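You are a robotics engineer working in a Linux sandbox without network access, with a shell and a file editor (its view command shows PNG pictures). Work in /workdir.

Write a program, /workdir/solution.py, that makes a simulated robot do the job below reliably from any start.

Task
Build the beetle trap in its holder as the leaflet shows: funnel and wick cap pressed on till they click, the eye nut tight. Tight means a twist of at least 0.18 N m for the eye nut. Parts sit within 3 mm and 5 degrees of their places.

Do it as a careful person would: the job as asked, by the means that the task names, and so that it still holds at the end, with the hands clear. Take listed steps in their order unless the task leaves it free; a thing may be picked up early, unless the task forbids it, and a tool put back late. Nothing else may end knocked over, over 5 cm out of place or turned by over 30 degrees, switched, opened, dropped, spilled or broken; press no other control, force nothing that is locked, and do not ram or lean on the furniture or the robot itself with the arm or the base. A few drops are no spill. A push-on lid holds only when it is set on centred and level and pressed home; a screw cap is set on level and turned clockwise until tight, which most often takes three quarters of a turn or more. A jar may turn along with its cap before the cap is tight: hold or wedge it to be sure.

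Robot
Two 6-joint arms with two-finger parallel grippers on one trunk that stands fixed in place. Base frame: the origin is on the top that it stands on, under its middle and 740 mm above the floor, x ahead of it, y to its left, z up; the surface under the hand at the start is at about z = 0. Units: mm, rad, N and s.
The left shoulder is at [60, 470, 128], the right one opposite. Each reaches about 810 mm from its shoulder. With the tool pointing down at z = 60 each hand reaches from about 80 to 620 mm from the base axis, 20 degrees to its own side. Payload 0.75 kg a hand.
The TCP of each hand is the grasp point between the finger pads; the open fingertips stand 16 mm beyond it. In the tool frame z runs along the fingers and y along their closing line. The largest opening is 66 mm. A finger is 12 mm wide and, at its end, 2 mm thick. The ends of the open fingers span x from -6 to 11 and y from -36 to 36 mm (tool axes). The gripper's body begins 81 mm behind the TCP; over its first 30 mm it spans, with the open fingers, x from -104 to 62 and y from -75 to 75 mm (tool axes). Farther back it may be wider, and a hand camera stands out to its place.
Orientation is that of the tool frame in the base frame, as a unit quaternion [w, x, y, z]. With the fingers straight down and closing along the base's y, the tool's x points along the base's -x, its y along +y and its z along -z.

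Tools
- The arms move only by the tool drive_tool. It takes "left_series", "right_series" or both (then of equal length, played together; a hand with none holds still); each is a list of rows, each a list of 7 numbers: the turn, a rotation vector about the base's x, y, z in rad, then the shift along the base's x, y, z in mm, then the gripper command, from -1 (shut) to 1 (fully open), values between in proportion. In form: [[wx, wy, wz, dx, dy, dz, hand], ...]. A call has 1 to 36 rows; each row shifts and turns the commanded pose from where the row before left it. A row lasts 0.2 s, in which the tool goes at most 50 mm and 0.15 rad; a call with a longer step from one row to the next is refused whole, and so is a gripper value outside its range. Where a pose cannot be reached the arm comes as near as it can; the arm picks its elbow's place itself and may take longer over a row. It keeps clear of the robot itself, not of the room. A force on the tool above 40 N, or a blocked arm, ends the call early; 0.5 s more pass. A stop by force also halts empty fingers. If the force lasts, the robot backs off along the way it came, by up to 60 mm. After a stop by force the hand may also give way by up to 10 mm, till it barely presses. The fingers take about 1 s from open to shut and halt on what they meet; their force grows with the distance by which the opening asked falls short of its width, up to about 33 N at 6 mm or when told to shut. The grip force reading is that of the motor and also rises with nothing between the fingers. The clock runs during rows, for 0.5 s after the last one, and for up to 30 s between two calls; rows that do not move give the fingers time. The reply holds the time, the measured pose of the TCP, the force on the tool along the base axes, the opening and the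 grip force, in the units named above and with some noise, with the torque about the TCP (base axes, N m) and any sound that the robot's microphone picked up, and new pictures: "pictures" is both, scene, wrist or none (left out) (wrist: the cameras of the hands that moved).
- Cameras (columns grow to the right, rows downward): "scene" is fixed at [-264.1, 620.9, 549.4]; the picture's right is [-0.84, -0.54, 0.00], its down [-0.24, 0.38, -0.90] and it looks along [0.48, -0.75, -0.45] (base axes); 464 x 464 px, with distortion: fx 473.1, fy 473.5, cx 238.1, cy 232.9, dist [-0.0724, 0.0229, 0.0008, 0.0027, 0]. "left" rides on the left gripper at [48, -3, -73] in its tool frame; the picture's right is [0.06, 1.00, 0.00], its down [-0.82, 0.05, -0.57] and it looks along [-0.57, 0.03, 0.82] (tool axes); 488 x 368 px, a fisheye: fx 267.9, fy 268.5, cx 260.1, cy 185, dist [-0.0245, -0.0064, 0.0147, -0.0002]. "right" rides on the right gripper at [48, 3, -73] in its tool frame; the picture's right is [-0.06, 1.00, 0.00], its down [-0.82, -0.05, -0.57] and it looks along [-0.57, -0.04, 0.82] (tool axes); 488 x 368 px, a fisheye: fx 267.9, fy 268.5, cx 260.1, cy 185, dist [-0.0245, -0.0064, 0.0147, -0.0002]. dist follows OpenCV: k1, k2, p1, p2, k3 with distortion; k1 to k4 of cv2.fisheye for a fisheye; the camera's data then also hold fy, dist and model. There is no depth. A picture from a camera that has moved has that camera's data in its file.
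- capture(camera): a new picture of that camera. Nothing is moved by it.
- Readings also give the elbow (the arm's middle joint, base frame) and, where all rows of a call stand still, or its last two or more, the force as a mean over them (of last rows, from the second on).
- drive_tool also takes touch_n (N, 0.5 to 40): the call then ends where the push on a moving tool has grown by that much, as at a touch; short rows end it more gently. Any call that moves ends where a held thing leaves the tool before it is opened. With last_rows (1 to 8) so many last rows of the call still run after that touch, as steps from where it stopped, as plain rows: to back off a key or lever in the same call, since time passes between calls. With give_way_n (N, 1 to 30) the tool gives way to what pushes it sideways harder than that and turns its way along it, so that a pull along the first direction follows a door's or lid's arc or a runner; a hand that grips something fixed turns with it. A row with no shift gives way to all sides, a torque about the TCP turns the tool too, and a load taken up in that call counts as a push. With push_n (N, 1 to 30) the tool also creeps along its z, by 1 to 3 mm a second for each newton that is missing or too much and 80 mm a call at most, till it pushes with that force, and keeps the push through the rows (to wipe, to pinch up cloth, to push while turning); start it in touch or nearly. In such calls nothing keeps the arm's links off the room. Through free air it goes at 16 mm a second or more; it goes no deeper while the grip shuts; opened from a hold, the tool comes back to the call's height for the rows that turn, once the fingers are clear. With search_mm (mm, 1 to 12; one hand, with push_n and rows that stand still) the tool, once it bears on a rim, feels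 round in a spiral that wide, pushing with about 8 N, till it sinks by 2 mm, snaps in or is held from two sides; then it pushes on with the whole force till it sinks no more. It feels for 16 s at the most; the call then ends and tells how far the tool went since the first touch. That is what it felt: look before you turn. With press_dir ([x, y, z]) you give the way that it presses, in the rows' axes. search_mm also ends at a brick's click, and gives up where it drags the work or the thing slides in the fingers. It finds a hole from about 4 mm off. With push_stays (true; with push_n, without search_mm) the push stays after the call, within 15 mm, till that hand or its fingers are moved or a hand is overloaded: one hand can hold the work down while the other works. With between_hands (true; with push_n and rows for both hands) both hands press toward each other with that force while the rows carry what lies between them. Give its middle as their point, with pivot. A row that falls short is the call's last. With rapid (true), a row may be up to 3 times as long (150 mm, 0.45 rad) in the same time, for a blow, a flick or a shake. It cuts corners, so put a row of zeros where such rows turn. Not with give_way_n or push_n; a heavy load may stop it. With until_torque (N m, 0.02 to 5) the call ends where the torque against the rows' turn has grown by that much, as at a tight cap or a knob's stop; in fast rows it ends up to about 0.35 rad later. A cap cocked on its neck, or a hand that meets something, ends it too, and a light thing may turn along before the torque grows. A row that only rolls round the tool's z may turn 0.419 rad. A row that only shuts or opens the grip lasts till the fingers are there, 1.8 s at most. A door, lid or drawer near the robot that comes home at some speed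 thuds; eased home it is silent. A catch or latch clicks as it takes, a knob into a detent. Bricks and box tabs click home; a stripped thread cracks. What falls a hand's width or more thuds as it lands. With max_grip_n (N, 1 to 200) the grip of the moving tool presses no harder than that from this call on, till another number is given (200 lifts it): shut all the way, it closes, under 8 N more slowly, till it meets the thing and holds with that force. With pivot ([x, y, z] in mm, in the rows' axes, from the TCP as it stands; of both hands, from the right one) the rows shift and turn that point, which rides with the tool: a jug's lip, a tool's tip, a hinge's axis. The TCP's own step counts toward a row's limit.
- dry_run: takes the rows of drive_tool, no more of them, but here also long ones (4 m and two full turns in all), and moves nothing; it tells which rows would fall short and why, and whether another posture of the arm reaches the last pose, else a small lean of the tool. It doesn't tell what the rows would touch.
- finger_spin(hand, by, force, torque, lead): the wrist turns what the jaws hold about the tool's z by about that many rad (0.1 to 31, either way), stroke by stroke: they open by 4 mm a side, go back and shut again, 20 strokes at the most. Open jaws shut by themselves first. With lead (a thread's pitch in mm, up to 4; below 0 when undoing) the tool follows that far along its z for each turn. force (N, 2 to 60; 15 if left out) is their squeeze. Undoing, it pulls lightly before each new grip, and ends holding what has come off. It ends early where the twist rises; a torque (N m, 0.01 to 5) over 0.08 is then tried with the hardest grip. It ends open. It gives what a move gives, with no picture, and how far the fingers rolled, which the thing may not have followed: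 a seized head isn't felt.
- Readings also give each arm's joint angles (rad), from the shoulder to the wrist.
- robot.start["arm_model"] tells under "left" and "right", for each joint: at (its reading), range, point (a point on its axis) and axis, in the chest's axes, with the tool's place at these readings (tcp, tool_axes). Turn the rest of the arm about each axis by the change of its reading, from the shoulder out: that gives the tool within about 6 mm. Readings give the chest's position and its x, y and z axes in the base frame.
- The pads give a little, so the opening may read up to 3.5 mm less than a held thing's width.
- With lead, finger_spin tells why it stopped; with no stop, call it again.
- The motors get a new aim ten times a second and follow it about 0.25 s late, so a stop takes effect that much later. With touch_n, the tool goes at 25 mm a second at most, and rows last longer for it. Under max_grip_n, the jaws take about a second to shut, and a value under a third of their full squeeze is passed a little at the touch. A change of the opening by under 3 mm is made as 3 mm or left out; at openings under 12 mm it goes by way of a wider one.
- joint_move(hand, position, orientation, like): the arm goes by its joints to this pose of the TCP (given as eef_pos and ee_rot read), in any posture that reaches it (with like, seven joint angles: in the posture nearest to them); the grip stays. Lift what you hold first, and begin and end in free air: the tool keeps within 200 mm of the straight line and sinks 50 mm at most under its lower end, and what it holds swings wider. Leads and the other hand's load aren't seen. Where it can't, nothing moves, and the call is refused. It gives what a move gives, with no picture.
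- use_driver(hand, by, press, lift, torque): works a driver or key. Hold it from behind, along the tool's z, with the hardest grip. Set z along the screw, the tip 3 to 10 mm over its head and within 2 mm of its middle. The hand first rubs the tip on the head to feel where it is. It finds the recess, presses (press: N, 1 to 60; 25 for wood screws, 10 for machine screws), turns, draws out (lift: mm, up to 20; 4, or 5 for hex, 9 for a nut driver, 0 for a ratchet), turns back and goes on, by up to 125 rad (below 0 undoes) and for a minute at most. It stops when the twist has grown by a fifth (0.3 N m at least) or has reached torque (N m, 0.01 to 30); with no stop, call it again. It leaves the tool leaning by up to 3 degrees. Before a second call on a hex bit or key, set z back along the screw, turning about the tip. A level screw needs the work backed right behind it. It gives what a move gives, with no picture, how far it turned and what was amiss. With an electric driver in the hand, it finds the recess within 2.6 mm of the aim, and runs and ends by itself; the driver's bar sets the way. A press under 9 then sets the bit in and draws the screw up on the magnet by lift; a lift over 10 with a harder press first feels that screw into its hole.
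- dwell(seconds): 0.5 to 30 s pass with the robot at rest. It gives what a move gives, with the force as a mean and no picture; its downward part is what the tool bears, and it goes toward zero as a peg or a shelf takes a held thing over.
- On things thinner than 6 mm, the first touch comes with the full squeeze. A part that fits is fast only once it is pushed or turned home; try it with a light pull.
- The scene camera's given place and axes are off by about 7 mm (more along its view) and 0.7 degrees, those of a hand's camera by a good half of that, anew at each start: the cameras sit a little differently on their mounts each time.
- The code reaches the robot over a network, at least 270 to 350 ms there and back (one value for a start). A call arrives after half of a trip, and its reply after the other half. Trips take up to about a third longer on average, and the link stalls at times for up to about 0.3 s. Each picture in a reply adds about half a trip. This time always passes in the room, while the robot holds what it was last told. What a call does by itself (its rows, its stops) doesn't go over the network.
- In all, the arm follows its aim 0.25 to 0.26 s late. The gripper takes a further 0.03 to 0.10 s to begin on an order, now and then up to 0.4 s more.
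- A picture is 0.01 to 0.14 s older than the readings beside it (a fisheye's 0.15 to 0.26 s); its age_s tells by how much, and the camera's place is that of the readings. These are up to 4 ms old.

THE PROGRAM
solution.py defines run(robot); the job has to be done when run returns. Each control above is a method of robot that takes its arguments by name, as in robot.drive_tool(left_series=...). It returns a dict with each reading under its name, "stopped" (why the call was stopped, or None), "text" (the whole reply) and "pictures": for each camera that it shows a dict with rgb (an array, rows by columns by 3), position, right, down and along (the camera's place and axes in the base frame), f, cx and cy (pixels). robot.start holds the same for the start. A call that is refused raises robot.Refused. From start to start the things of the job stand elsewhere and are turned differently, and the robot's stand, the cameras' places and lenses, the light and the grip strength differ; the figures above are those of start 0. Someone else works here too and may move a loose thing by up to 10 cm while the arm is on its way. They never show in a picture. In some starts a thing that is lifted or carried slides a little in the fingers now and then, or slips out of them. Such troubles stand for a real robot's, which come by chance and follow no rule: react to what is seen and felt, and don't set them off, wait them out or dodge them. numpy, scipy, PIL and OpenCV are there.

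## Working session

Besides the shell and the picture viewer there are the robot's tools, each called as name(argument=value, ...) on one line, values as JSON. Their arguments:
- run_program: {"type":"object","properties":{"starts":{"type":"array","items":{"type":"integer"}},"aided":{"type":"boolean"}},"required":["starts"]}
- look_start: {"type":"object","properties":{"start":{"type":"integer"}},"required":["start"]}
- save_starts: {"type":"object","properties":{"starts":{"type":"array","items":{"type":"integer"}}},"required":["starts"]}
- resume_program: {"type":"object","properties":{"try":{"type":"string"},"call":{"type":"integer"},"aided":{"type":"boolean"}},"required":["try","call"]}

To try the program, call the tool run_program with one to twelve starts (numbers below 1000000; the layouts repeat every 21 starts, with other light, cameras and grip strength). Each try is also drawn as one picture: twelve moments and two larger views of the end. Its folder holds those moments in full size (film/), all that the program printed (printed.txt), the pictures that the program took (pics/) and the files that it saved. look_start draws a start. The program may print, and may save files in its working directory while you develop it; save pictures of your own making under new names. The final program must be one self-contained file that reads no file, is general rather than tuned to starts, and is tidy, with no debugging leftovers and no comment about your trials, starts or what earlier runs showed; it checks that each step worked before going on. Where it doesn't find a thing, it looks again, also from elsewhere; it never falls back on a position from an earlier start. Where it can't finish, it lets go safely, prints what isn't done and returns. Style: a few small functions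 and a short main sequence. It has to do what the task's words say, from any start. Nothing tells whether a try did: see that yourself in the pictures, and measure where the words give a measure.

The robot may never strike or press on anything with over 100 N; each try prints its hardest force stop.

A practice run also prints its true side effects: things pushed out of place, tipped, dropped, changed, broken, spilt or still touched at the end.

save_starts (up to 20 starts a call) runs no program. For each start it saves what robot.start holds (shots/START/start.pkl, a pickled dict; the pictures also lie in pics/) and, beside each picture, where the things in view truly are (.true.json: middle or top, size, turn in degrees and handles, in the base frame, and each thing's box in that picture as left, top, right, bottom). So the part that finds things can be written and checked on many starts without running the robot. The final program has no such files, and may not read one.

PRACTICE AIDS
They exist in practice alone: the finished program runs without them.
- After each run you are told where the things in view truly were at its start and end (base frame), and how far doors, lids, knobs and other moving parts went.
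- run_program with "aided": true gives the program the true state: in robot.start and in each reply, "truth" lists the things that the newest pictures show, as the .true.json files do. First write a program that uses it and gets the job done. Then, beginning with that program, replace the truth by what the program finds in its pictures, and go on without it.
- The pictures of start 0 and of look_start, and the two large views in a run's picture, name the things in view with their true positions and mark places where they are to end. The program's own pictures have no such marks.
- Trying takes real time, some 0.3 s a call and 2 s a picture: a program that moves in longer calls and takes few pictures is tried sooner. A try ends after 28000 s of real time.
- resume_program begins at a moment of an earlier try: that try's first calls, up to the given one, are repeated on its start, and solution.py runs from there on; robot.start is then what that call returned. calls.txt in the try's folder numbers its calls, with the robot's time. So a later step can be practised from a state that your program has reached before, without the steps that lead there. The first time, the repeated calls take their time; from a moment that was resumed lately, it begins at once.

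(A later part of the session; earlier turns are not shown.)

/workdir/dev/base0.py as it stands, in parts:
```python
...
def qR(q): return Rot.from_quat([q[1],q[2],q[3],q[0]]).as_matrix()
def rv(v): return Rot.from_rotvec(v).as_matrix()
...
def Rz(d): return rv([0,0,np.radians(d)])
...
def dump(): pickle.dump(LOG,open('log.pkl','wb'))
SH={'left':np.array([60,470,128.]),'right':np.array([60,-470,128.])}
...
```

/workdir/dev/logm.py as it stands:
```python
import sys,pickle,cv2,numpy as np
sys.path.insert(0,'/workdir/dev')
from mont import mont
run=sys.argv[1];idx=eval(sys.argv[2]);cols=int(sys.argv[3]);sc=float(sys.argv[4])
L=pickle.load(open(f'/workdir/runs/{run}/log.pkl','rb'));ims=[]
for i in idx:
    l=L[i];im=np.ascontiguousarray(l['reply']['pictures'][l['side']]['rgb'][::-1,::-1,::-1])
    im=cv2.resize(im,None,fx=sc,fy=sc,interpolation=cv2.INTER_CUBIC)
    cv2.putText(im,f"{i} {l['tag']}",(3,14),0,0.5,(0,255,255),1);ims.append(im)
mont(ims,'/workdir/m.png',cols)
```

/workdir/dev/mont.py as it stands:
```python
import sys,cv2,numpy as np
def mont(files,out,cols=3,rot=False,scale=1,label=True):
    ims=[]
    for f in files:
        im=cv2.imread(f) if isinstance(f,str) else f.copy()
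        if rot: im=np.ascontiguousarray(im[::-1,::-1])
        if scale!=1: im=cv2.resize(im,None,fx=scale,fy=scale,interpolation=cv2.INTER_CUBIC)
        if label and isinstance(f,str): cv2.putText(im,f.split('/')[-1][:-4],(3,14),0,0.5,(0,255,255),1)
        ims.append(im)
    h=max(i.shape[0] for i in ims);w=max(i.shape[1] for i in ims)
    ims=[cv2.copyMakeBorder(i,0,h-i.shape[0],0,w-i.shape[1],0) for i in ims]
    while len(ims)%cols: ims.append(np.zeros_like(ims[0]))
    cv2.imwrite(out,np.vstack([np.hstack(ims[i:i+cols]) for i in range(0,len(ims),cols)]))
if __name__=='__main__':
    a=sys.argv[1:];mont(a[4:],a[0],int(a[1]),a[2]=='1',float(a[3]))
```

View /workdir/m.png

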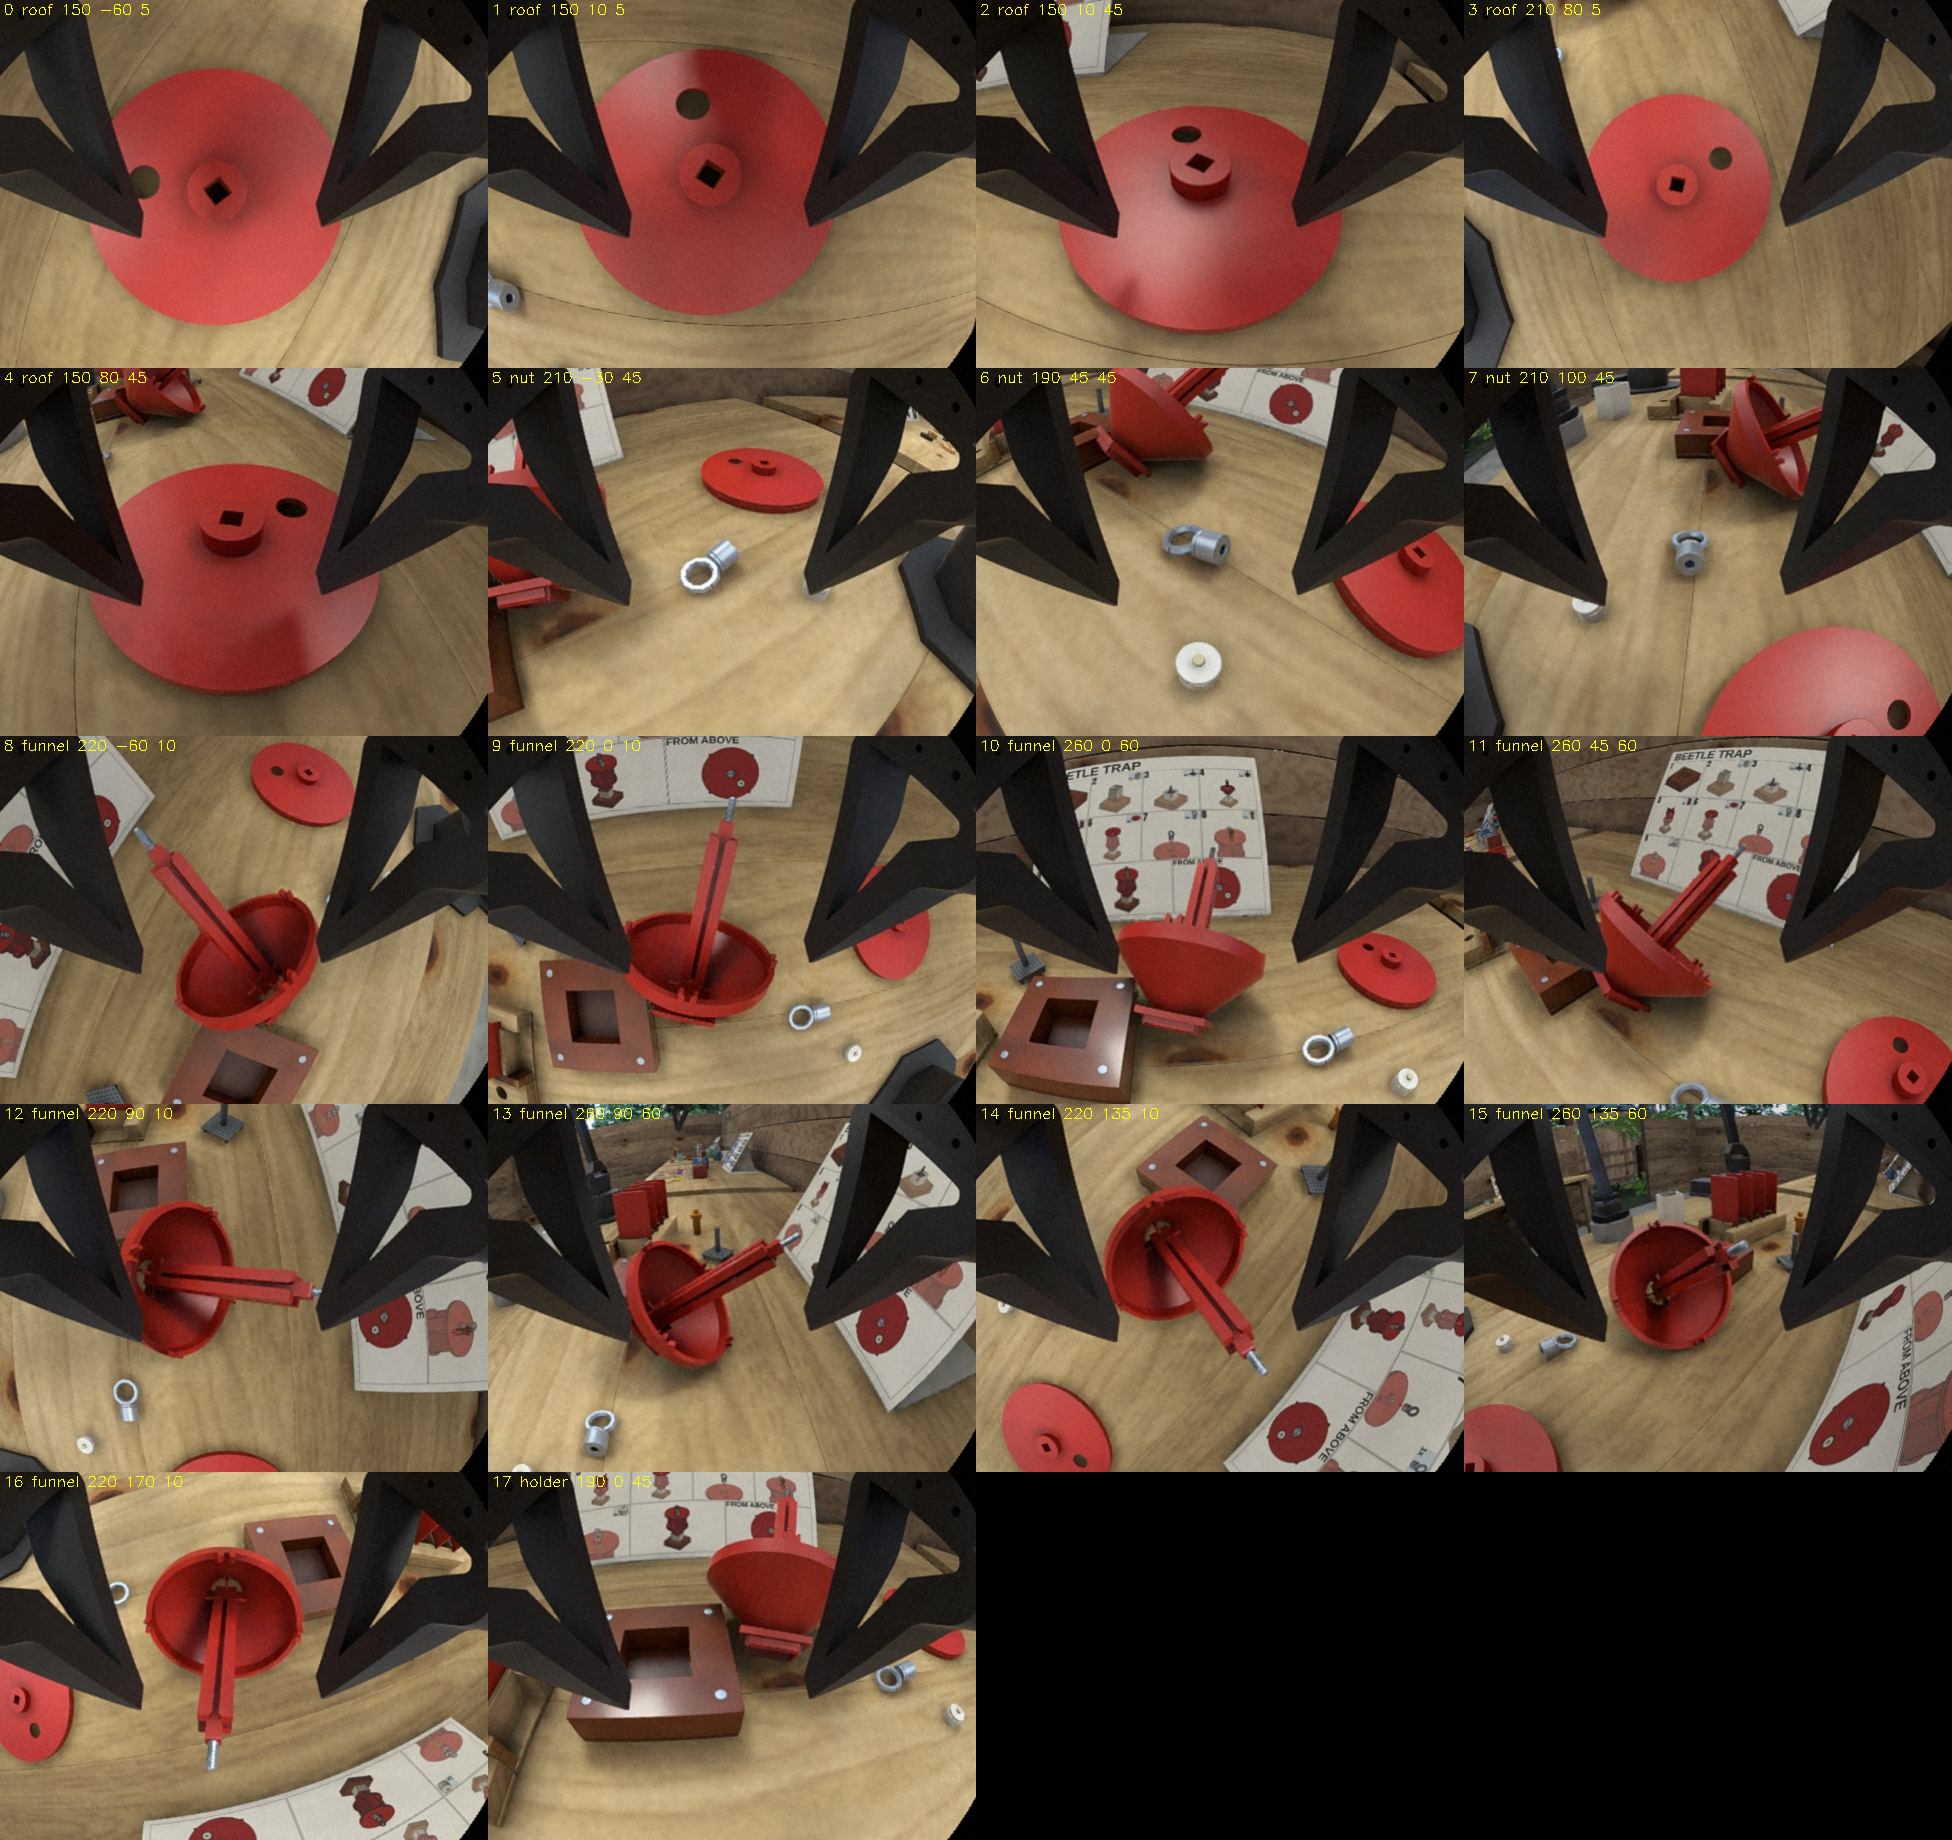

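```bash
cd /workdir; python3 dev/logm.py 005_start0 "range(18,34)" 4 1
```

```text
(no output)
```

View /workdir/m.png

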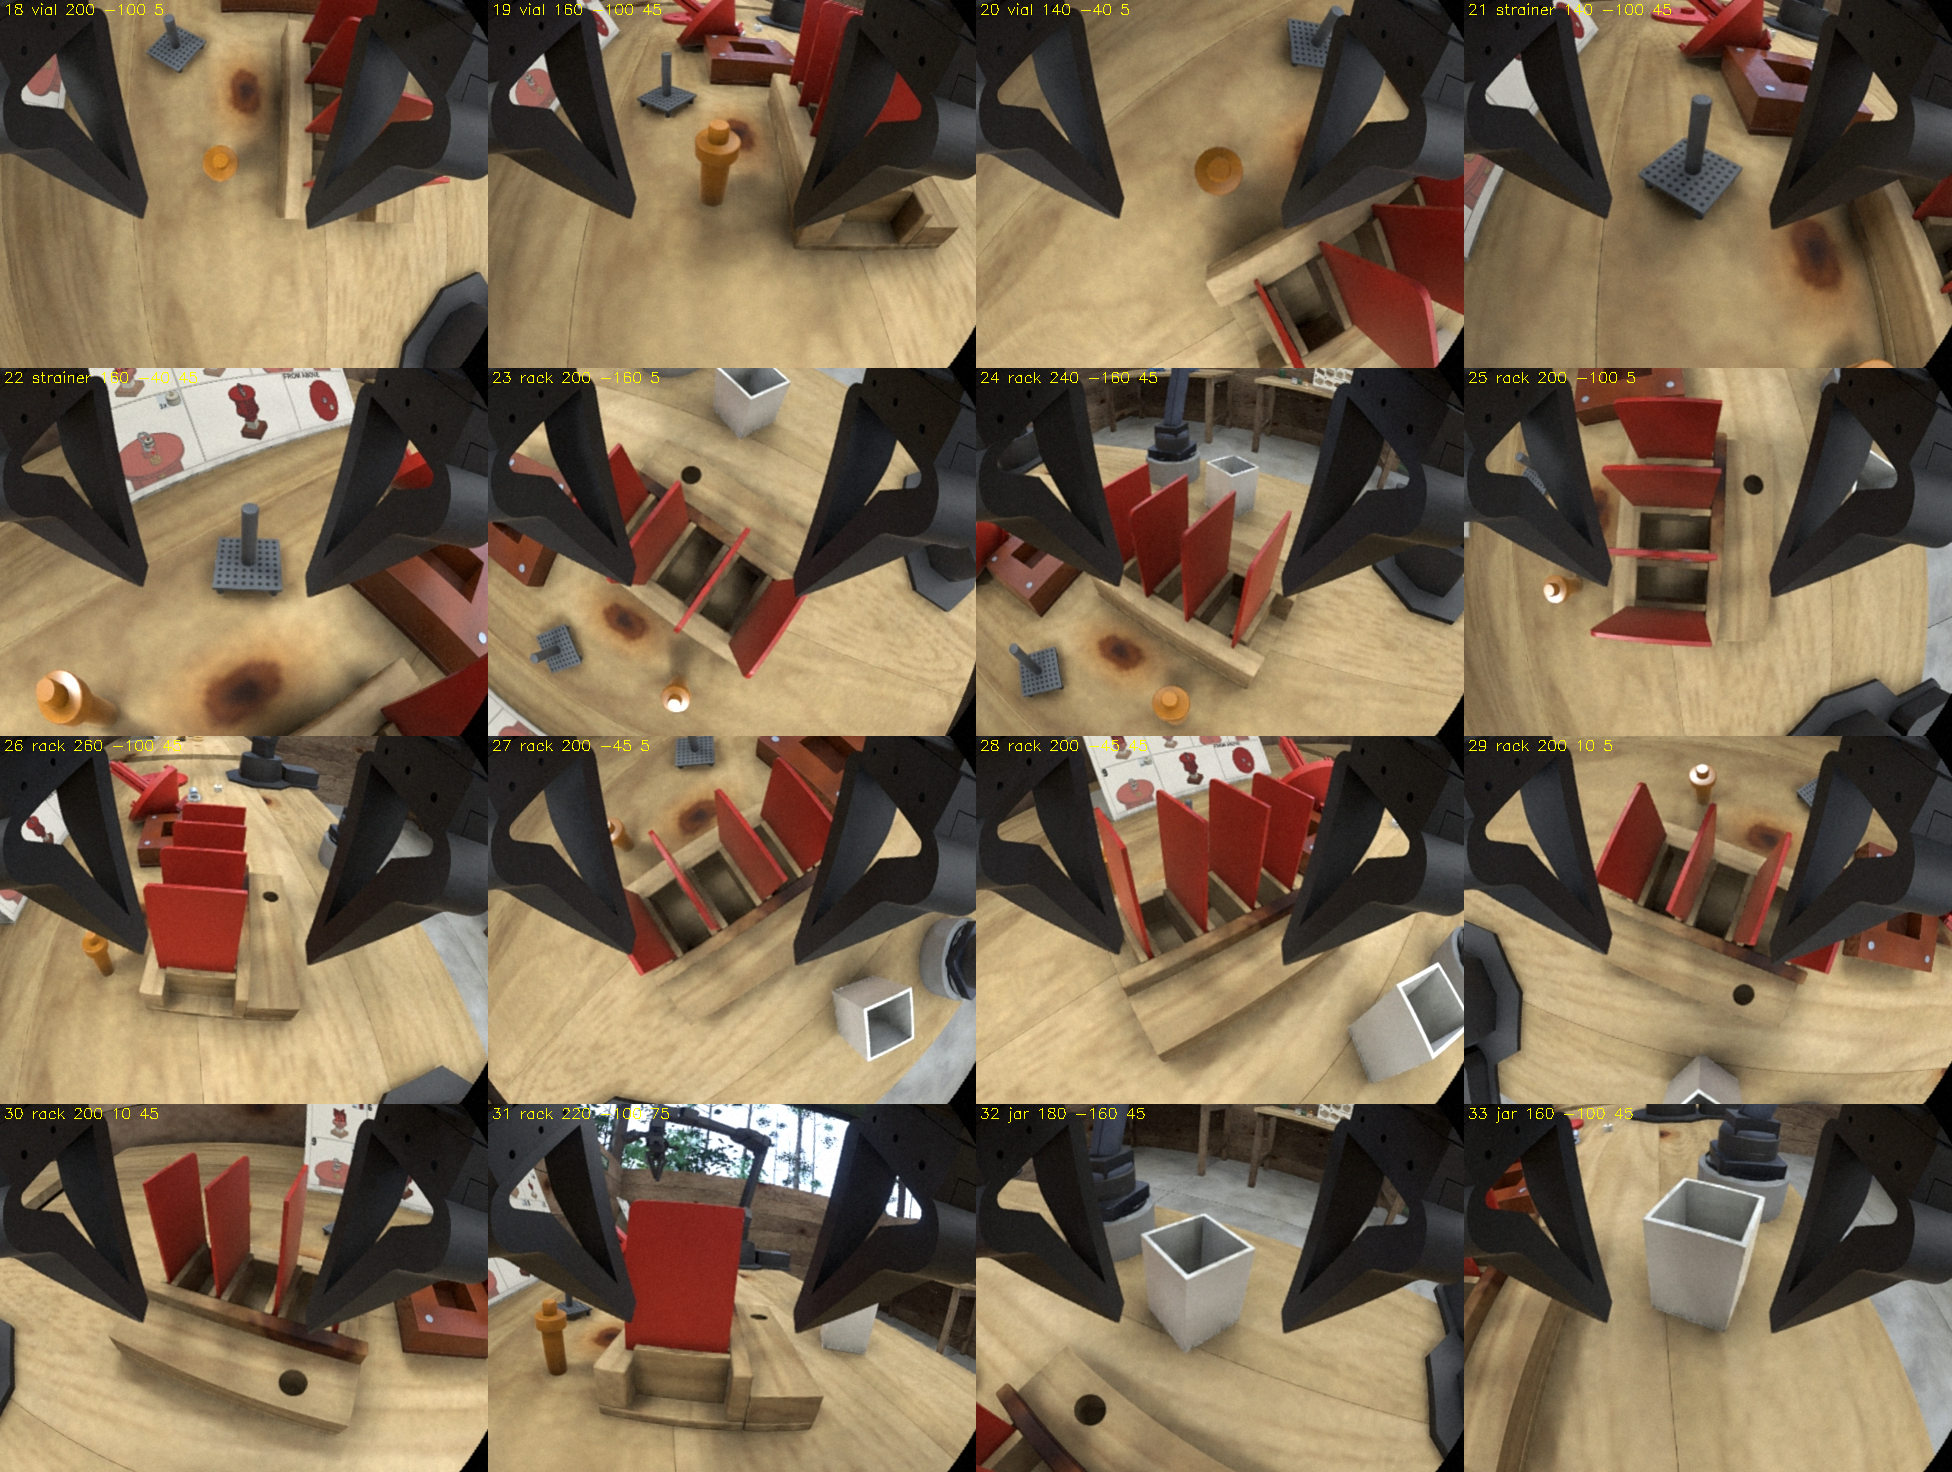

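```bash
cd /workdir; cat > dev/sfm.py <<'E'
import sys
exec(open('/workdir/dev/base0.py').read())
from scipy.optimize import least_squares
from scipy.sparse import lil_matrix
F=np.array([267.9,268.5]);C0=np.array([260.1,185.]);K=[-0.0245,-0.0064,0.0147,-0.0002]
def proj(X):
    r=np.hypot(X[...,0],X[...,1])+1e-9;t=np.arctan2(r,X[...,2]);t2=t*t
    return X[...,:2]*(t*(1+t2*(K[0]+t2*(K[1]+t2*(K[2]+t2*K[3]))))/r)[...,None]*F+C0
def ray(uv):
    m=(np.asarray(uv,float)-C0)/F;d=np.linalg.norm(m,axis=-1)+1e-12;t=d.copy()
    for _ in range(8):
        t2=t*t;t=d/(1+t2*(K[0]+t2*(K[1]+t2*(K[2]+t2*K[3]))))
    return np.concatenate([m*(np.sin(t)/d)[...,None],np.cos(t)[...,None]],-1)
def campose(pic):
    M=np.array([pic['right'],pic['down'],pic['along']]).T;u,_,v=np.linalg.svd(M);return np.array(pic['position'],float),u@v
def fingermask(L,side):
    ims=np.array([l['reply']['pictures'][side]['rgb'].max(2) for l in L if l['side']==side])
    m=(np.percentile(ims,85,axis=0)<95).astype(np.uint8)
    return cv2.dilate(m,np.ones((9,9),np.uint8))
X0,Y0,RES=-100,-750,1.0
GX,GY=np.meshgrid(np.arange(0,750)*RES+X0,np.arange(0,1250)*RES+Y0)
G=np.dstack([GX,GY,0*GX])
def ortho(rgb,mask,p,R):
    Xc=(G-p)@R;uv=proj(Xc).astype(np.float32)
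    d=np.linalg.norm(Xc,axis=2)
    f=cv2.GaussianBlur(rgb.astype(np.float32),(0,0),0.7)
    s=f.sum(2)+1;wood=(f[...,0]>f[...,1]*1.04)&(f[...,1]>f[...,2]*1.13)&(f[...,0]<f[...,1]*1.9)&(mask==0)&(s>100)
    wood=cv2.erode(wood.astype(np.uint8),np.ones((5,5),np.uint8))
    g=cv2.remap(np.log(f[...,1]+f[...,0]+10),uv[...,0],uv[...,1],cv2.INTER_LINEAR)
    ok=(cv2.remap(wood,uv[...,0],uv[...,1],cv2.INTER_NEAREST)>0)&(d*d/p[2]<700)&(Xc[...,2]>0)
    w=ok.astype(np.float32)
    bl=lambda s:cv2.GaussianBlur(g*w,(0,0),s)/(cv2.GaussianBlur(w,(0,0),s)+1e-6)
    return (bl(1.0)-bl(5))*w,ok
if __name__=='__main__':
    L=pickle.load(open(sys.argv[1]+'/log.pkl','rb'))
    M={s:fingermask(L,s) for s in('left','right')}
    ims=[]
    for i in(0,1,3,9,12,14):
        l=L[i];pic=l['reply']['pictures'][l['side']];o,ok=ortho(pic['rgb'],M[l['side']],*campose(pic))
        ims.append(np.clip(128+o*2500,0,255).astype(np.uint8)[100:850,150:700])
    cv2.imwrite('m.png',np.vstack([np.hstack(ims[:3]),np.hstack(ims[3:])]))
E
python3 dev/sfm.py runs/005_start0
```

```text
(no output)
```

View /workdir/m.png

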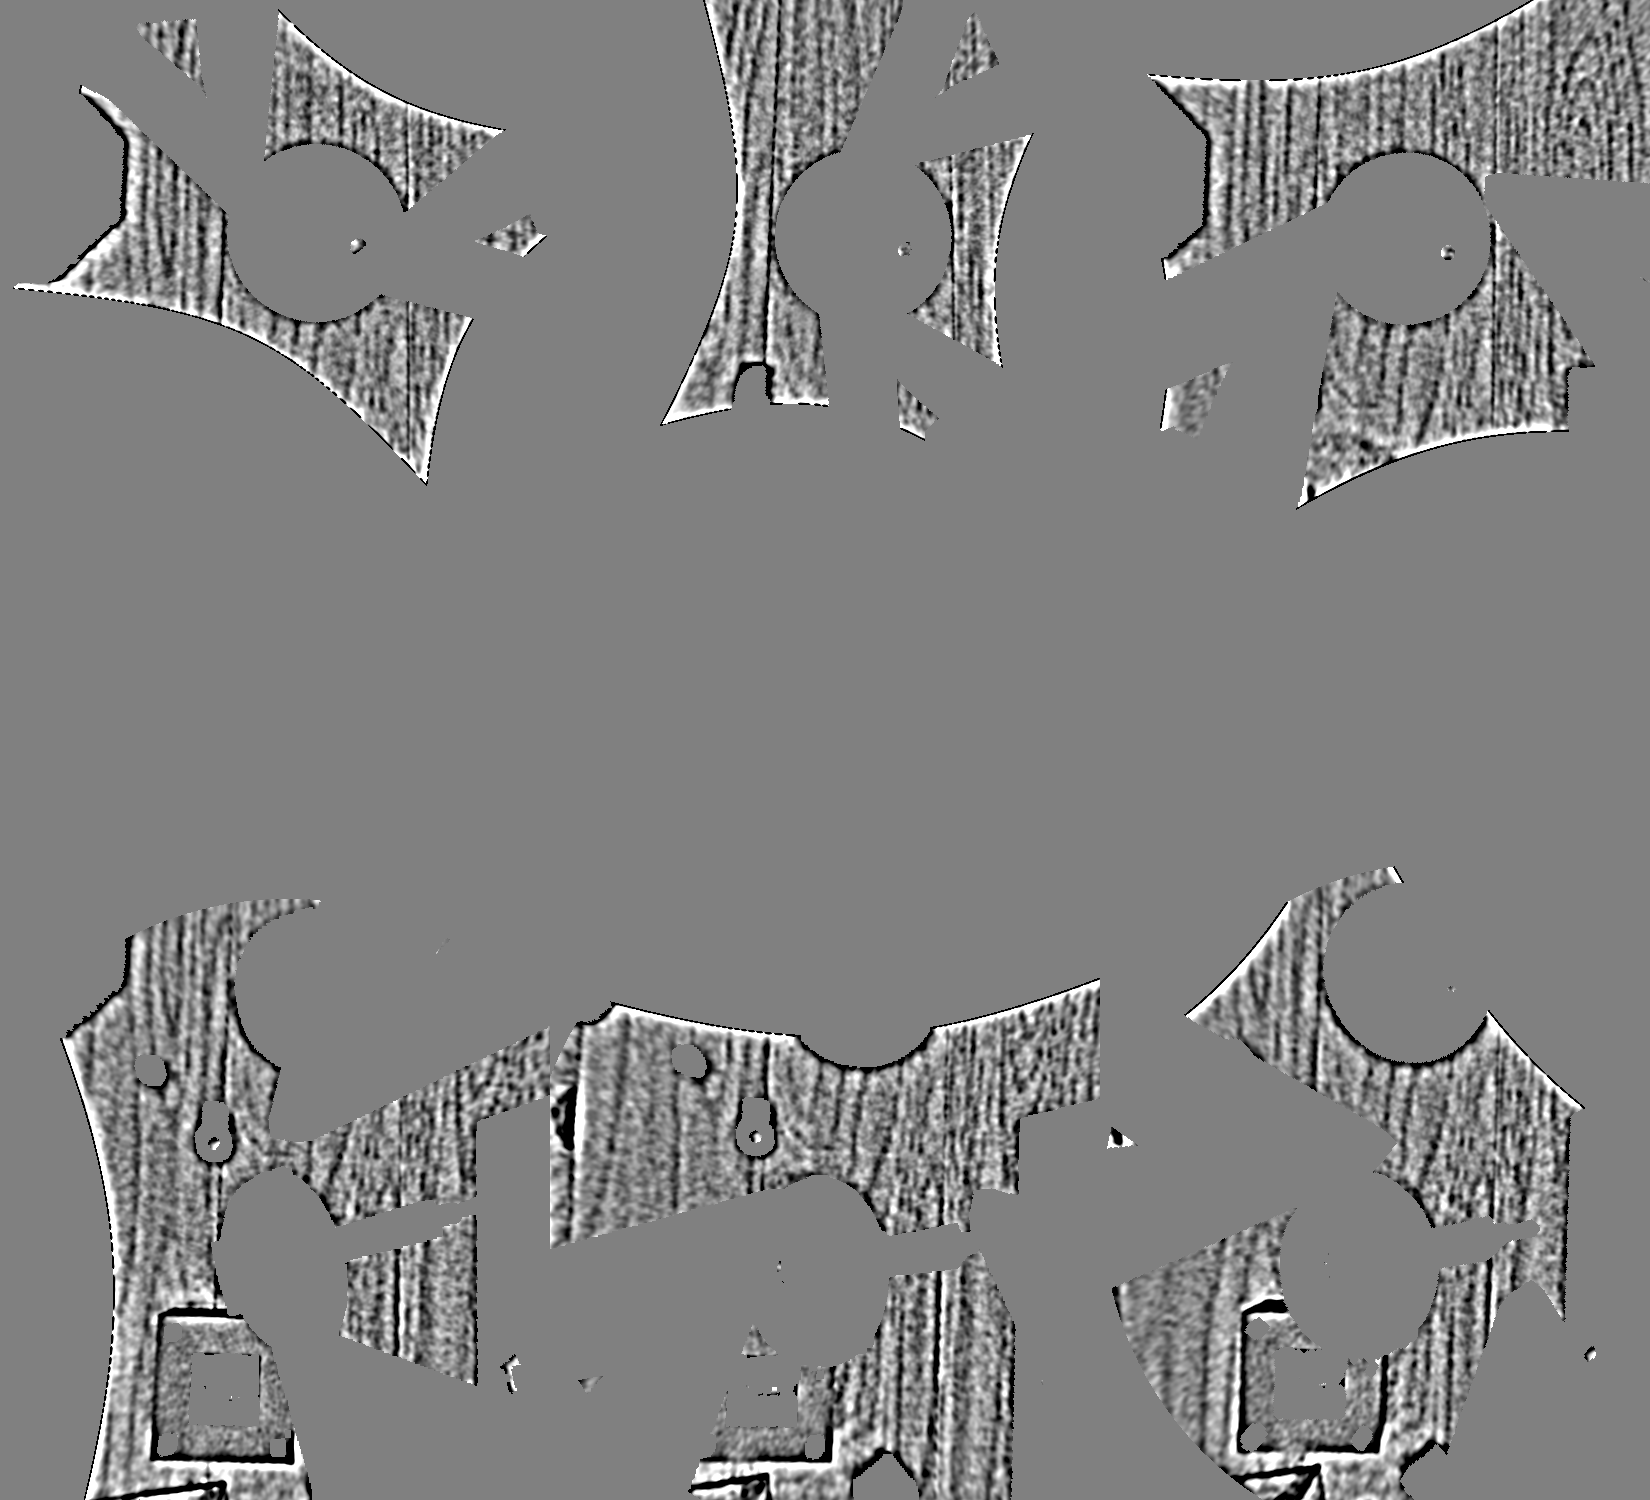

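```bash
cd /workdir; cat > dev/ba.py <<'E'
exec(open('/workdir/dev/sfm.py').read().split("if __name__")[0])
def ortho(rgb,mask,p,R):
    Xc=(G-p)@R;uv=proj(Xc).astype(np.float32)
    d=np.linalg.norm(Xc,axis=2)
    f=cv2.GaussianBlur(rgb.astype(np.float32),(0,0),0.7)
    s=f.sum(2)+1;wood=(f[...,0]>f[...,1]*1.04)&(f[...,1]>f[...,2]*1.13)&(f[...,0]<f[...,1]*1.45)&(mask==0)&(s>100)
    wood=cv2.erode(wood.astype(np.uint8),np.ones((7,7),np.uint8),borderValue=0)
    g=cv2.remap(np.log(f[...,1]+f[...,0]+10),uv[...,0],uv[...,1],cv2.INTER_LINEAR)
    ok=(cv2.remap(wood,uv[...,0],uv[...,1],cv2.INTER_NEAREST)>0)&(d*d/p[2]<600)&(Xc[...,2]>0)&FREE
    w=ok.astype(np.float32)
    bl=lambda s:cv2.GaussianBlur(g*w,(0,0),s)/(cv2.GaussianBlur(w,(0,0),s)+1e-6)
    return np.clip(bl(1.0)-bl(4),-.05,.05)*w,ok
def matches(O,poses,S,H=20):
    out=[]
    full=[cv2.boxFilter(o[1].astype(np.float32),-1,(2*H+1,2*H+1))[::25,::25]>0.9 for o in O]
    for i in range(len(O)):
        for j in range(i):
            for a,b in np.argwhere(full[i]&full[j])*25:
                if min(a,b)<H+S or a+H+S>=G.shape[0] or b+H+S>=G.shape[1]:continue
                r=cv2.matchTemplate(O[j][0][a-H-S:a+H+S+1,b-H-S:b+H+S+1],O[i][0][a-H:a+H+1,b-H:b+H+1],cv2.TM_CCOEFF_NORMED)
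                y,x=np.unravel_index(r.argmax(),r.shape)
                if r[y,x]<0.55 or min(x,y)<1 or max(x,y)>2*S-1:continue
                q=r[y-1:y+2,x-1:x+2].astype(float)
                g=np.array([q[1,2]-q[1,0],q[2,1]-q[0,1]])/2;hxy=(q[2,2]+q[0,0]-q[0,2]-q[2,0])/4
                Hs=-np.array([[q[1,2]+q[1,0]-2*q[1,1],hxy],[hxy,q[2,1]+q[0,1]-2*q[1,1]]])
                if np.linalg.eigvalsh(Hs)[0]<0.005:continue
                d=np.linalg.solve(Hs,g)+[x-S,y-S]
                Pi=G[a,b];Pj=Pi+[d[0],d[1],0]
                W=np.linalg.cholesky(Hs/(1.02-r[y,x])*10).T
                out.append((i,j,(Pi-poses[i][0])@poses[i][1],(Pj-poses[j][0])@poses[j][1],W))
    return [np.array(x) for x in zip(*out)]
def resid(P,R,m):
    def hit(k,r):
        d=np.einsum('nij,nj->ni',R[k],r);return P[k,:2]-d[:,:2]*(P[k,2]/d[:,2])[:,None]
    return np.einsum('nij,nj->ni',m[4],hit(m[0],m[2])-hit(m[1],m[3]))
if __name__=='__main__':
    L=pickle.load(open(sys.argv[1]+'/log.pkl','rb'))
    M={s:fingermask(L,s) for s in('left','right') if any(l['side']==s for l in L)}
    FREE=(GX>-80)&(GX<620)
    for t in L[0]['reply']['truth']:
        if t['name'] in('fin rack','trap leaflet'):
            q=(G-t['centre'])@Rz(t['yaw']);FREE&=~((abs(q[...,0])<t['size'][0]/2+25)&(abs(q[...,1])<t['size'][1]/2+25))
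    pics=[l['reply']['pictures'][l['side']] for l in L];N=len(L)
    P0=np.array([campose(p)[0] for p in pics]);R0=np.array([campose(p)[1] for p in pics])
    x=np.zeros((N,6))
    get=lambda x:(P0+x[:,:3],Rot.from_rotvec(x[:,3:]/200).as_matrix()@R0)
    for S in(14,10,5,3):
        P,R=get(x)
        O=[ortho(pics[i]['rgb'],M[L[i]['side']],P[i],R[i]) for i in range(N)]
        m=matches(O,list(zip(P,R)),S)
        for it in range(15):
            r=resid(*get(x),m);n=len(r);J=np.zeros((n,2,N*6))
            for k in range(N*6):
                y=x.copy().ravel();y[k]+=1e-3;J[:,:,k]=(resid(*get(y.reshape(N,6)),m)-r)/1e-3
            c=max(1,S*0.8**it);w=1/(1+(r**2).sum(1)/c**2)
            Jw=(J*w[:,None,None]).reshape(-1,N*6);A=Jw.T@J.reshape(-1,N*6)+np.eye(N*6)/5**2
            x=x-np.linalg.solve(A,Jw.T@r.ravel()+x.ravel()/5**2).reshape(N,6)
        print(S,n,np.median(np.linalg.norm(r,axis=1)),(w>.5).mean())
    P,R=get(x);sd=np.sqrt(np.diag(np.linalg.inv(A))).reshape(N,6)
    for i in range(N):
        s=L[i]['side'];Rt=qR(L[i]['last'][s+'_ee_rot']);tp=np.array(L[i]['last'][s+'_eef_pos'])
        dR=R[i]@R0[i].T;dt=P[i]+dR@(tp-P0[i])-tp
        print(i,s[0],((m[0]==i)|(m[1]==i)).sum(),'cam',x[i,:3].round(1),'tcp',dt.round(1),'rot',np.degrees(x[i,3:]/200).round(1),'tool',np.degrees(Rt.T@x[i,3:]/200).round(1),sd[i,[2,3]].round(1),np.array(L[i]['last'][s+'_joint angles'])[[0,1,3,4,5,6]].round(1))
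    pickle.dump((P,R,sd,m),open(sys.argv[1]+'/poses.pkl','wb'))
E
time python3 dev/ba.py runs/005_start0
```

```text
14 2771 0.6085842758794708 0.7964633706243234
10 3365 0.4926216805610985 0.8912332838038634
5 3307 0.4913269559547195 0.8965830057453885
3 3310 0.48889022109312724 0.8978851963746224
0 r 128 cam [ 3.1  3.3 -6.6] tcp [ 0.1  0.7 -6.4] rot [-1.7  2.  -0.2] tool [ 2.1 -0.5  1.5] [0.4 0.3] [-0.1  0.1  2.   0.4  1.3  0.8]
1 r 73 cam [ 0.3  3.6 -4.6] tcp [ 0.3 -0.7 -4.4] rot [-2.8 -0.  -0.4] tool [2.2 0.4 1.7] [0.4 0.4] [0.2 0.3 1.8 0.  1.6 0. ]
2 r 29 cam [ 2.9  2.8 -4.6] tcp [ 2.9  0.7 -4.8] rot [-1.1  0.1 -0.8] tool [1.2 0.3 0.6] [0.5 0.9] [ 0.2 -0.2  2.5  0.   0.7 -0. ]
3 r 233 cam [-1.7  1.8 -4.2] tcp [ 1.2 -0.8 -4.2] rot [-1.7 -1.8 -0.8] tool [1.5 1.3 1.7] [0.6 0.3] [ 0.4  0.   1.9 -0.4  1.5 -0.9]
4 r 10 cam [-1.2  2.5 -3.9] tcp [-0.9  1.8 -4.4] rot [-0.4  0.4 -0.7] tool [-0.2  0.5  0.8] [0.5 2.6] [-0.1 -0.   2.3  0.2  0.9 -1.6]
5 r 196 cam [ 5.6 -2.7 -5.5] tcp [ 6.1 -4.5 -4.1] rot [-0.8 -1.1 -1.1] tool [ 0.3 -1.3  1. ] [0.5 0.3] [ 1.2 -0.1  2.2 -0.2  1.2  1.8]
6 r 161 cam [ 1.9  0.3 -4.8] tcp [ 3.2 -1.7 -5.2] rot [-1.1 -0.6 -1. ] tool [1.3 0.4 0.8] [0.4 0.3] [ 0.8 -0.5  2.6  0.   0.9 -0. ]
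7 r 195 cam [-1.7 -0.9 -4.2] tcp [-0.7 -2.1 -5.5] rot [-1.2  0.  -0.9] tool [-0.   1.2  1. ] [0.4 0.2] [ 0.3 -0.3  2.3  0.2  1.1 -1.5]
8 r 335 cam [ 1.4 -0.5 -9.4] tcp [-0.2 -3.6 -8.9] rot [-2.1  0.9 -1. ] tool [ 1.3 -1.3  1.7] [0.7 0.2] [0.6 0.3 1.4 0.4 1.5 1.6]
9 r 270 cam [-0.8  1.7 -7.8] tcp [-0.4 -2.8 -7.5] rot [-2.8 -0.3 -1.2] tool [ 2.  -0.3  2.3] [0.7 0.2] [0.7 0.5 1.  0.3 2.  0.8]
10 r 140 cam [ 4.3 -1.1 -4.4] tcp [ 5.1 -2.8 -2.9] rot [ 0.1 -1.1 -1.4] tool [ 0.5 -1.1  1.3] [0.9 0.5] [ 1.3 -0.1  2.  -0.5  1.2  1.5]
11 r 291 cam [ 1.3  0.5 -5.4] tcp [ 2.4 -1.2 -5.9] rot [-0.6 -0.1 -1.2] tool [1.  0.4 0.9] [0.5 0.2] [ 0.8 -0.5  2.3  0.   0.9 -0. ]
12 r 416 cam [-6.2 -1.4 -5.1] tcp [-2.5 -3.3 -5.2] rot [-1.2 -2.3 -1.3] tool [1.5 1.2 2.2] [0.7 0.2] [ 0.9  0.4  1.1 -0.3  1.9 -0.8]
13 r 303 cam [-3.7  1.5 -5.6] tcp [-2.9  0.4 -7.2] rot [-1.3  0.8 -1. ] tool [-0.2  1.3  1.3] [0.5 0.2] [ 0.2 -0.1  1.9  0.5  1.2 -1.5]
14 r 282 cam [-5.  -4.5 -4.8] tcp [-1.8 -4.4 -5. ] rot [ 0.  -1.9 -1.3] tool [0.7 1.4 1.7] [0.7 0.2] [ 0.9  0.3  1.3 -0.4  1.6 -1.4]
15 r 199 cam [-6.8 -0.2 -5. ] tcp [-5.9 -0.6 -6.4] rot [-1.9  0.4 -1.3] tool [-0.9  1.1  1.9] [0.6 0.4] [ 0.3  0.5  1.1  0.4  1.7 -2. ]
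16 r 278 cam [-2.8 -5.8 -5.2] tcp [-1.1 -4.9 -5.4] rot [ 0.4 -1.1 -1.2] tool [0.  1.  1.4] [0.7 0.2] [ 0.9  0.2  1.5 -0.4  1.3 -2. ]
17 r 170 cam [ 2.  -2.9 -5. ] tcp [ 3.1 -5.  -3.8] rot [-0.6 -1.1 -1.4] tool [ 0.8 -1.   1.3] [0.5 0.3] [ 1.3  0.2  1.6 -0.2  1.3  1.4]
18 l 314 cam [-1.7  0.5  6.3] tcp [-4.7  2.6  6.2] rot [1.4 2.1 2.2] tool [ 3.1  1.  -0.8] [0.6 0.2] [ 0.9  0.4  1.4 -0.4  1.7 -0.8]
19 l 70 cam [-4.2  1.3  1.6] tcp [-6.7  1.4  1.9] rot [0.3 3.1 1. ] tool [ 2.9 -0.3 -1.5] [0.4 0.3] [ 0.5  0.2  1.9  0.2  1.  -1.3]
20 l 168 cam [-1.9 -3.5 10.2] tcp [-6.2 -1.9 10.1] rot [1.  2.8 1.3] tool [ 1.6  2.8 -0.5] [0.5 0.3] [ 0.7  0.6  1.3 -0.   1.8  0. ]
21 l 55 cam [-3.8  5.6  3. ] tcp [-5.2  6.3  2.7] rot [0.8 2.2 1. ] tool [ 2.1  0.4 -1.4] [0.5 0.4] [ 0.7  0.6  1.4  0.2  1.2 -1.1]
22 l 106 cam [-4.5  1.7  3.2] tcp [-6.3  4.5  0.4] rot [1.4 2.3 1.5] tool [ 0.2  2.7 -1.5] [0.7 0.3] [ 0.9  0.4  1.6 -0.1  1.1  0.3]
23 l 303 cam [6.3 3.6 2.7] tcp [4.6 6.  2.9] rot [1.8 1.1 2.4] tool [ 3.  -0.5 -1.1] [0.6 0.2] [ 1.3  0.   1.8 -0.5  1.4 -1.4]
24 l 162 cam [ 3.4  2.5 -0.7] tcp [0.7 2.5 1.7] rot [0.7 2.7 0.8] tool [ 1.4 -2.3 -1.1] [0.6 0.2] [ 0.7  0.1  1.6  0.2  1.5 -2.1]
25 l 339 cam [1.9 0.4 7.2] tcp [-0.5  3.6  7.1] rot [2.  1.6 1.8] tool [ 2.6  1.7 -0.6] [0.6 0.2] [ 1.2  0.2  1.5 -0.3  1.8 -0.6]
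26 l 230 cam [-3.   0.1 -0.4] tcp [-5.4  0.7 -0.5] rot [0.7 2.8 0.8] tool [ 2.7  0.2 -1.2] [0.6 0.2] [ 0.6 -0.3  2.1  0.2  1.3 -1.1]
27 l 308 cam [ 1.4 -2.5  8.9] tcp [-2.2  0.   8.8] rot [1.6 2.3 0.9] tool [ 0.9  2.8 -0.4] [0.7 0.2] [1.  0.3 1.5 0.1 1.9 0.2]
28 l 116 cam [-2.6 -0.6  1.7] tcp [-3.8  2.7 -1. ] rot [1.9 1.9 1.4] tool [-0.3  2.7 -1.4] [0.5 0.3] [ 1.2 -0.3  2.2 -0.1  1.1  0.4]
29 l 331 cam [ 1.6 -4.2  7.7] tcp [-2.5 -3.1  7.5] rot [0.7 2.7 0.1] tool [-1.   2.5 -0.6] [0.6 0.2] [0.8 0.1 1.7 0.4 1.6 1. ]
30 l 148 cam [ 1.9 -4.2  1.6] tcp [ 0.1 -0.2  0.9] rot [2.1 1.3 1.6] tool [-2.5  0.9 -1.2] [0.5 0.2] [ 1.4 -0.   1.9 -0.2  1.2  1.6]
31 l 64 cam [-3.5 -5.1 -0.9] tcp [-4.7 -5.7  2. ] rot [-1.5  2.3 -0.2] tool [ 1.7 -2.  -1.1] [0.4 0.3] [ 0.2 -0.2  2.4  0.8  1.1 -2. ]
32 l 140 cam [9.2 2.7 1.1] tcp [7.6 4.2 2. ] rot [2.  1.7 0.8] tool [ 2.4 -0.9 -1.2] [0.5 0.3] [ 1.3 -0.   2.1  0.2  1.1 -1.6]
33 l 57 cam [6.2 3.9 2.4] tcp [5.8 6.4 0.3] rot [2.3 1.4 1.3] tool [ 1.6  2.  -1.5] [0.5 1.5] [ 1.5 -0.2  2.3  0.1  0.9 -0.3]
real	0m19.783s
user	0m24.118s
sys	0m0.480s
```

```bash
cd /workdir; cat > dev/fitk.py <<'E'
exec(open('/workdir/dev/ba.py').read().split("if __name__")[0])
def chain(side,q):
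    m=1 if side=='right' else -1
    q1,q2,q4,q5,q6,q7=m*q[0],q[1],q[3],m*q[4],q[5],m*q[6]
    A=rv([0,0,q1])@rv([0,q2,0]);e=SH[side]+A@[59.5,0,300]
    B=A@rv([0,q4-np.pi/2,0]);w=e+B@[300,0,0]
    B2=B@rv([q5,0,0]);C=B2@rv([0,q6,0])@rv([q7,0,0])
    pts=[SH[side],SH[side],e,w,w,w];ax=[np.array([0,0,1.]),A[:,1],A[:,1],B[:,0],B2[:,1],C[:,0]]
    tool=C@np.array([[0,0,1],[0,1,0],[-1,0,0.]])
    ms=[(0.8,(SH[side]+e)/2+[0,0,0],1),(0.7,(e+w)/2,2),(0.8,w+C[:,0]*80,4),(0.2,w+C[:,0]*110-tool[:,0]*50,5)]
    tau=[sum(np.cross(c-pts[j],[0,0,-9.81e-3*mm])@ax[j] for mm,c,k in ms if k>=j) for j in range(6)]
    return np.array(pts),np.array(ax),np.array(tau),w+C[:,0]*200,tool,A,B
def basis(side,q,campos,groups):
    pts,ax,tau,tcp,tool,A,B=chain(side,q);cols=[];sig=[];names=[]
    tw=lambda a,p:np.r_[np.cross(a,campos-p),a*200]
    tr=lambda a:np.r_[a,0,0,0]
    d=np.pi/180
    def add(n,c,s):cols.append(c);sig.append(s);names.append(n)
    for j in range(6):
        add(f'off{j}',tw(ax[j],pts[j])*d,2)
        if 'sag' in groups and j:add(f'sag{j}',tw(ax[j],pts[j])*d*tau[j],[0,.3,.5,2,2,5][j])
        if 'play' in groups and j:add(f'play{j}',tw(ax[j],pts[j])*d*np.tanh(tau[j]/0.03),.5)
        if 'gain' in groups:add(f'gain{j}',tw(ax[j],pts[j])*d*(q[[0,1,3,4,5,6][j]]-[.7,0,1.7,0,1.3,0][j]),1)
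        if 'sin' in groups:
            add(f'sin{j}',tw(ax[j],pts[j])*d*np.sin(q[[0,1,3,4,5,6][j]]),1)
            add(f'cos{j}',tw(ax[j],pts[j])*d*np.cos(q[[0,1,3,4,5,6][j]]),1)
    for k in range(3):
        add(f'camr{k}',tw(tool[:,k],campos)*d,1);add(f'camt{k}',tr(tool[:,k]),4)
        add(f'baset{k}',tr(np.eye(3)[k]),3)
        if 'base' in groups and k<2:add(f'baser{k}',tw(np.eye(3)[k],pts[0])*d,.5)
        if 'link' in groups:
            add(f'up{k}',tr(A[:,k]),2);add(f'fo{k}',tr(B[:,k]),2)
            if k!=1:add(f'upr{k}',tw(A[:,k],pts[2])*d,.5)
            if k==2:add(f'for{k}',tw(B[:,k],pts[3])*d,.5)
    return np.array(cols).T,np.array(sig),names
if __name__=='__main__':
  L=pickle.load(open(sys.argv[1]+'/log.pkl','rb'));P,R,sd,m=pickle.load(open(sys.argv[1]+'/poses.pkl','rb'))
  pics=[l['reply']['pictures'][l['side']] for l in L];N=len(L)
  P0=np.array([campose(p)[0] for p in pics]);R0=np.array([campose(p)[1] for p in pics])
  get=lambda x:(P0+x[:,:3],Rot.from_rotvec(x[:,3:]/200).as_matrix()@R0)
  x=np.c_[P-P0,Rot.from_matrix(R@R0.transpose(0,2,1)).as_rotvec()*200]
  r=resid(*get(x),m);J=np.zeros((len(r),2,N*6))
  for k in range(N*6):
      y=x.copy().ravel();y[k]+=1e-3;J[:,:,k]=(resid(*get(y.reshape(N,6)),m)-r)/1e-3
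  w=1/(1+(r**2).sum(1));Jw=(J*w[:,None,None]).reshape(-1,N*6);H=Jw.T@J.reshape(-1,N*6);g=H@x.ravel()-Jw.T@r.ravel()
  for groups in([],['sag'],['play'],['sag','play'],['gain'],['sin'],['link','base'],['sag','play','link','base'],['sag','play','link','base','gain']):
    Bs=[basis(l['side'],l['last'][l['side']+'_joint angles'],P0[i],groups) for i,l in enumerate(L)]
    n=Bs[0][0].shape[1];B=np.zeros((N*6,2*n))
    for i,l in enumerate(L):o=n*(l['side']=='left');B[i*6:i*6+6,o:o+n]=Bs[i][0]
    sig=np.r_[Bs[0][1],Bs[0][1]]
    best=None
    for s0 in(.1,.2,.3,.5,.7,1,1.5,2):
        Cv=(B*sig**2)@B.T+np.eye(N*6)*s0**2;A=H+np.linalg.inv(Cv);xx=np.linalg.solve(A,g)
        ev=0.5*g@xx-0.5*np.linalg.slogdet(A)[1]-0.5*np.linalg.slogdet(Cv)[1]-0.5*(2*g@x.ravel()-x.ravel()@H@x.ravel())
        if best is None or ev>best[0]:best=ev,s0,xx,Cv
    ev,s0,xx,Cv=best;th=sig**2*(B.T@np.linalg.solve(Cv,xx));res=(xx-B@th).reshape(N,6)
    print(groups,'ev %.1f'%ev,s0,'res',res.std(0))
    if groups in(['sag','play'],['sag','play','link','base','gain']):
        for k in(0,1):print('   ',' '.join(f'{a}={b:.2f}' for a,b in zip(Bs[0][2],th[k*n:k*n+n])))
E
python3 dev/fitk.py runs/005_start0
```

```text
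Traceback (most recent call last):
  File "/workdir/dev/fitk.py", line 1, in <module>
    exec(open('/workdir/dev/ba.py').read().split("if __name__")[0])
    ~~~~^^^^^^^^^^^^^^^^^^^^^^^^^^^^^^^^^^^^^^^^^^^^^^^^^^^^^^^^^^^
  File "<string>", line 1
    exec(open('/workdir/dev/sfm.py').read().split("
                                                  ^
SyntaxError: unterminated string literal (detected at line 1)
```

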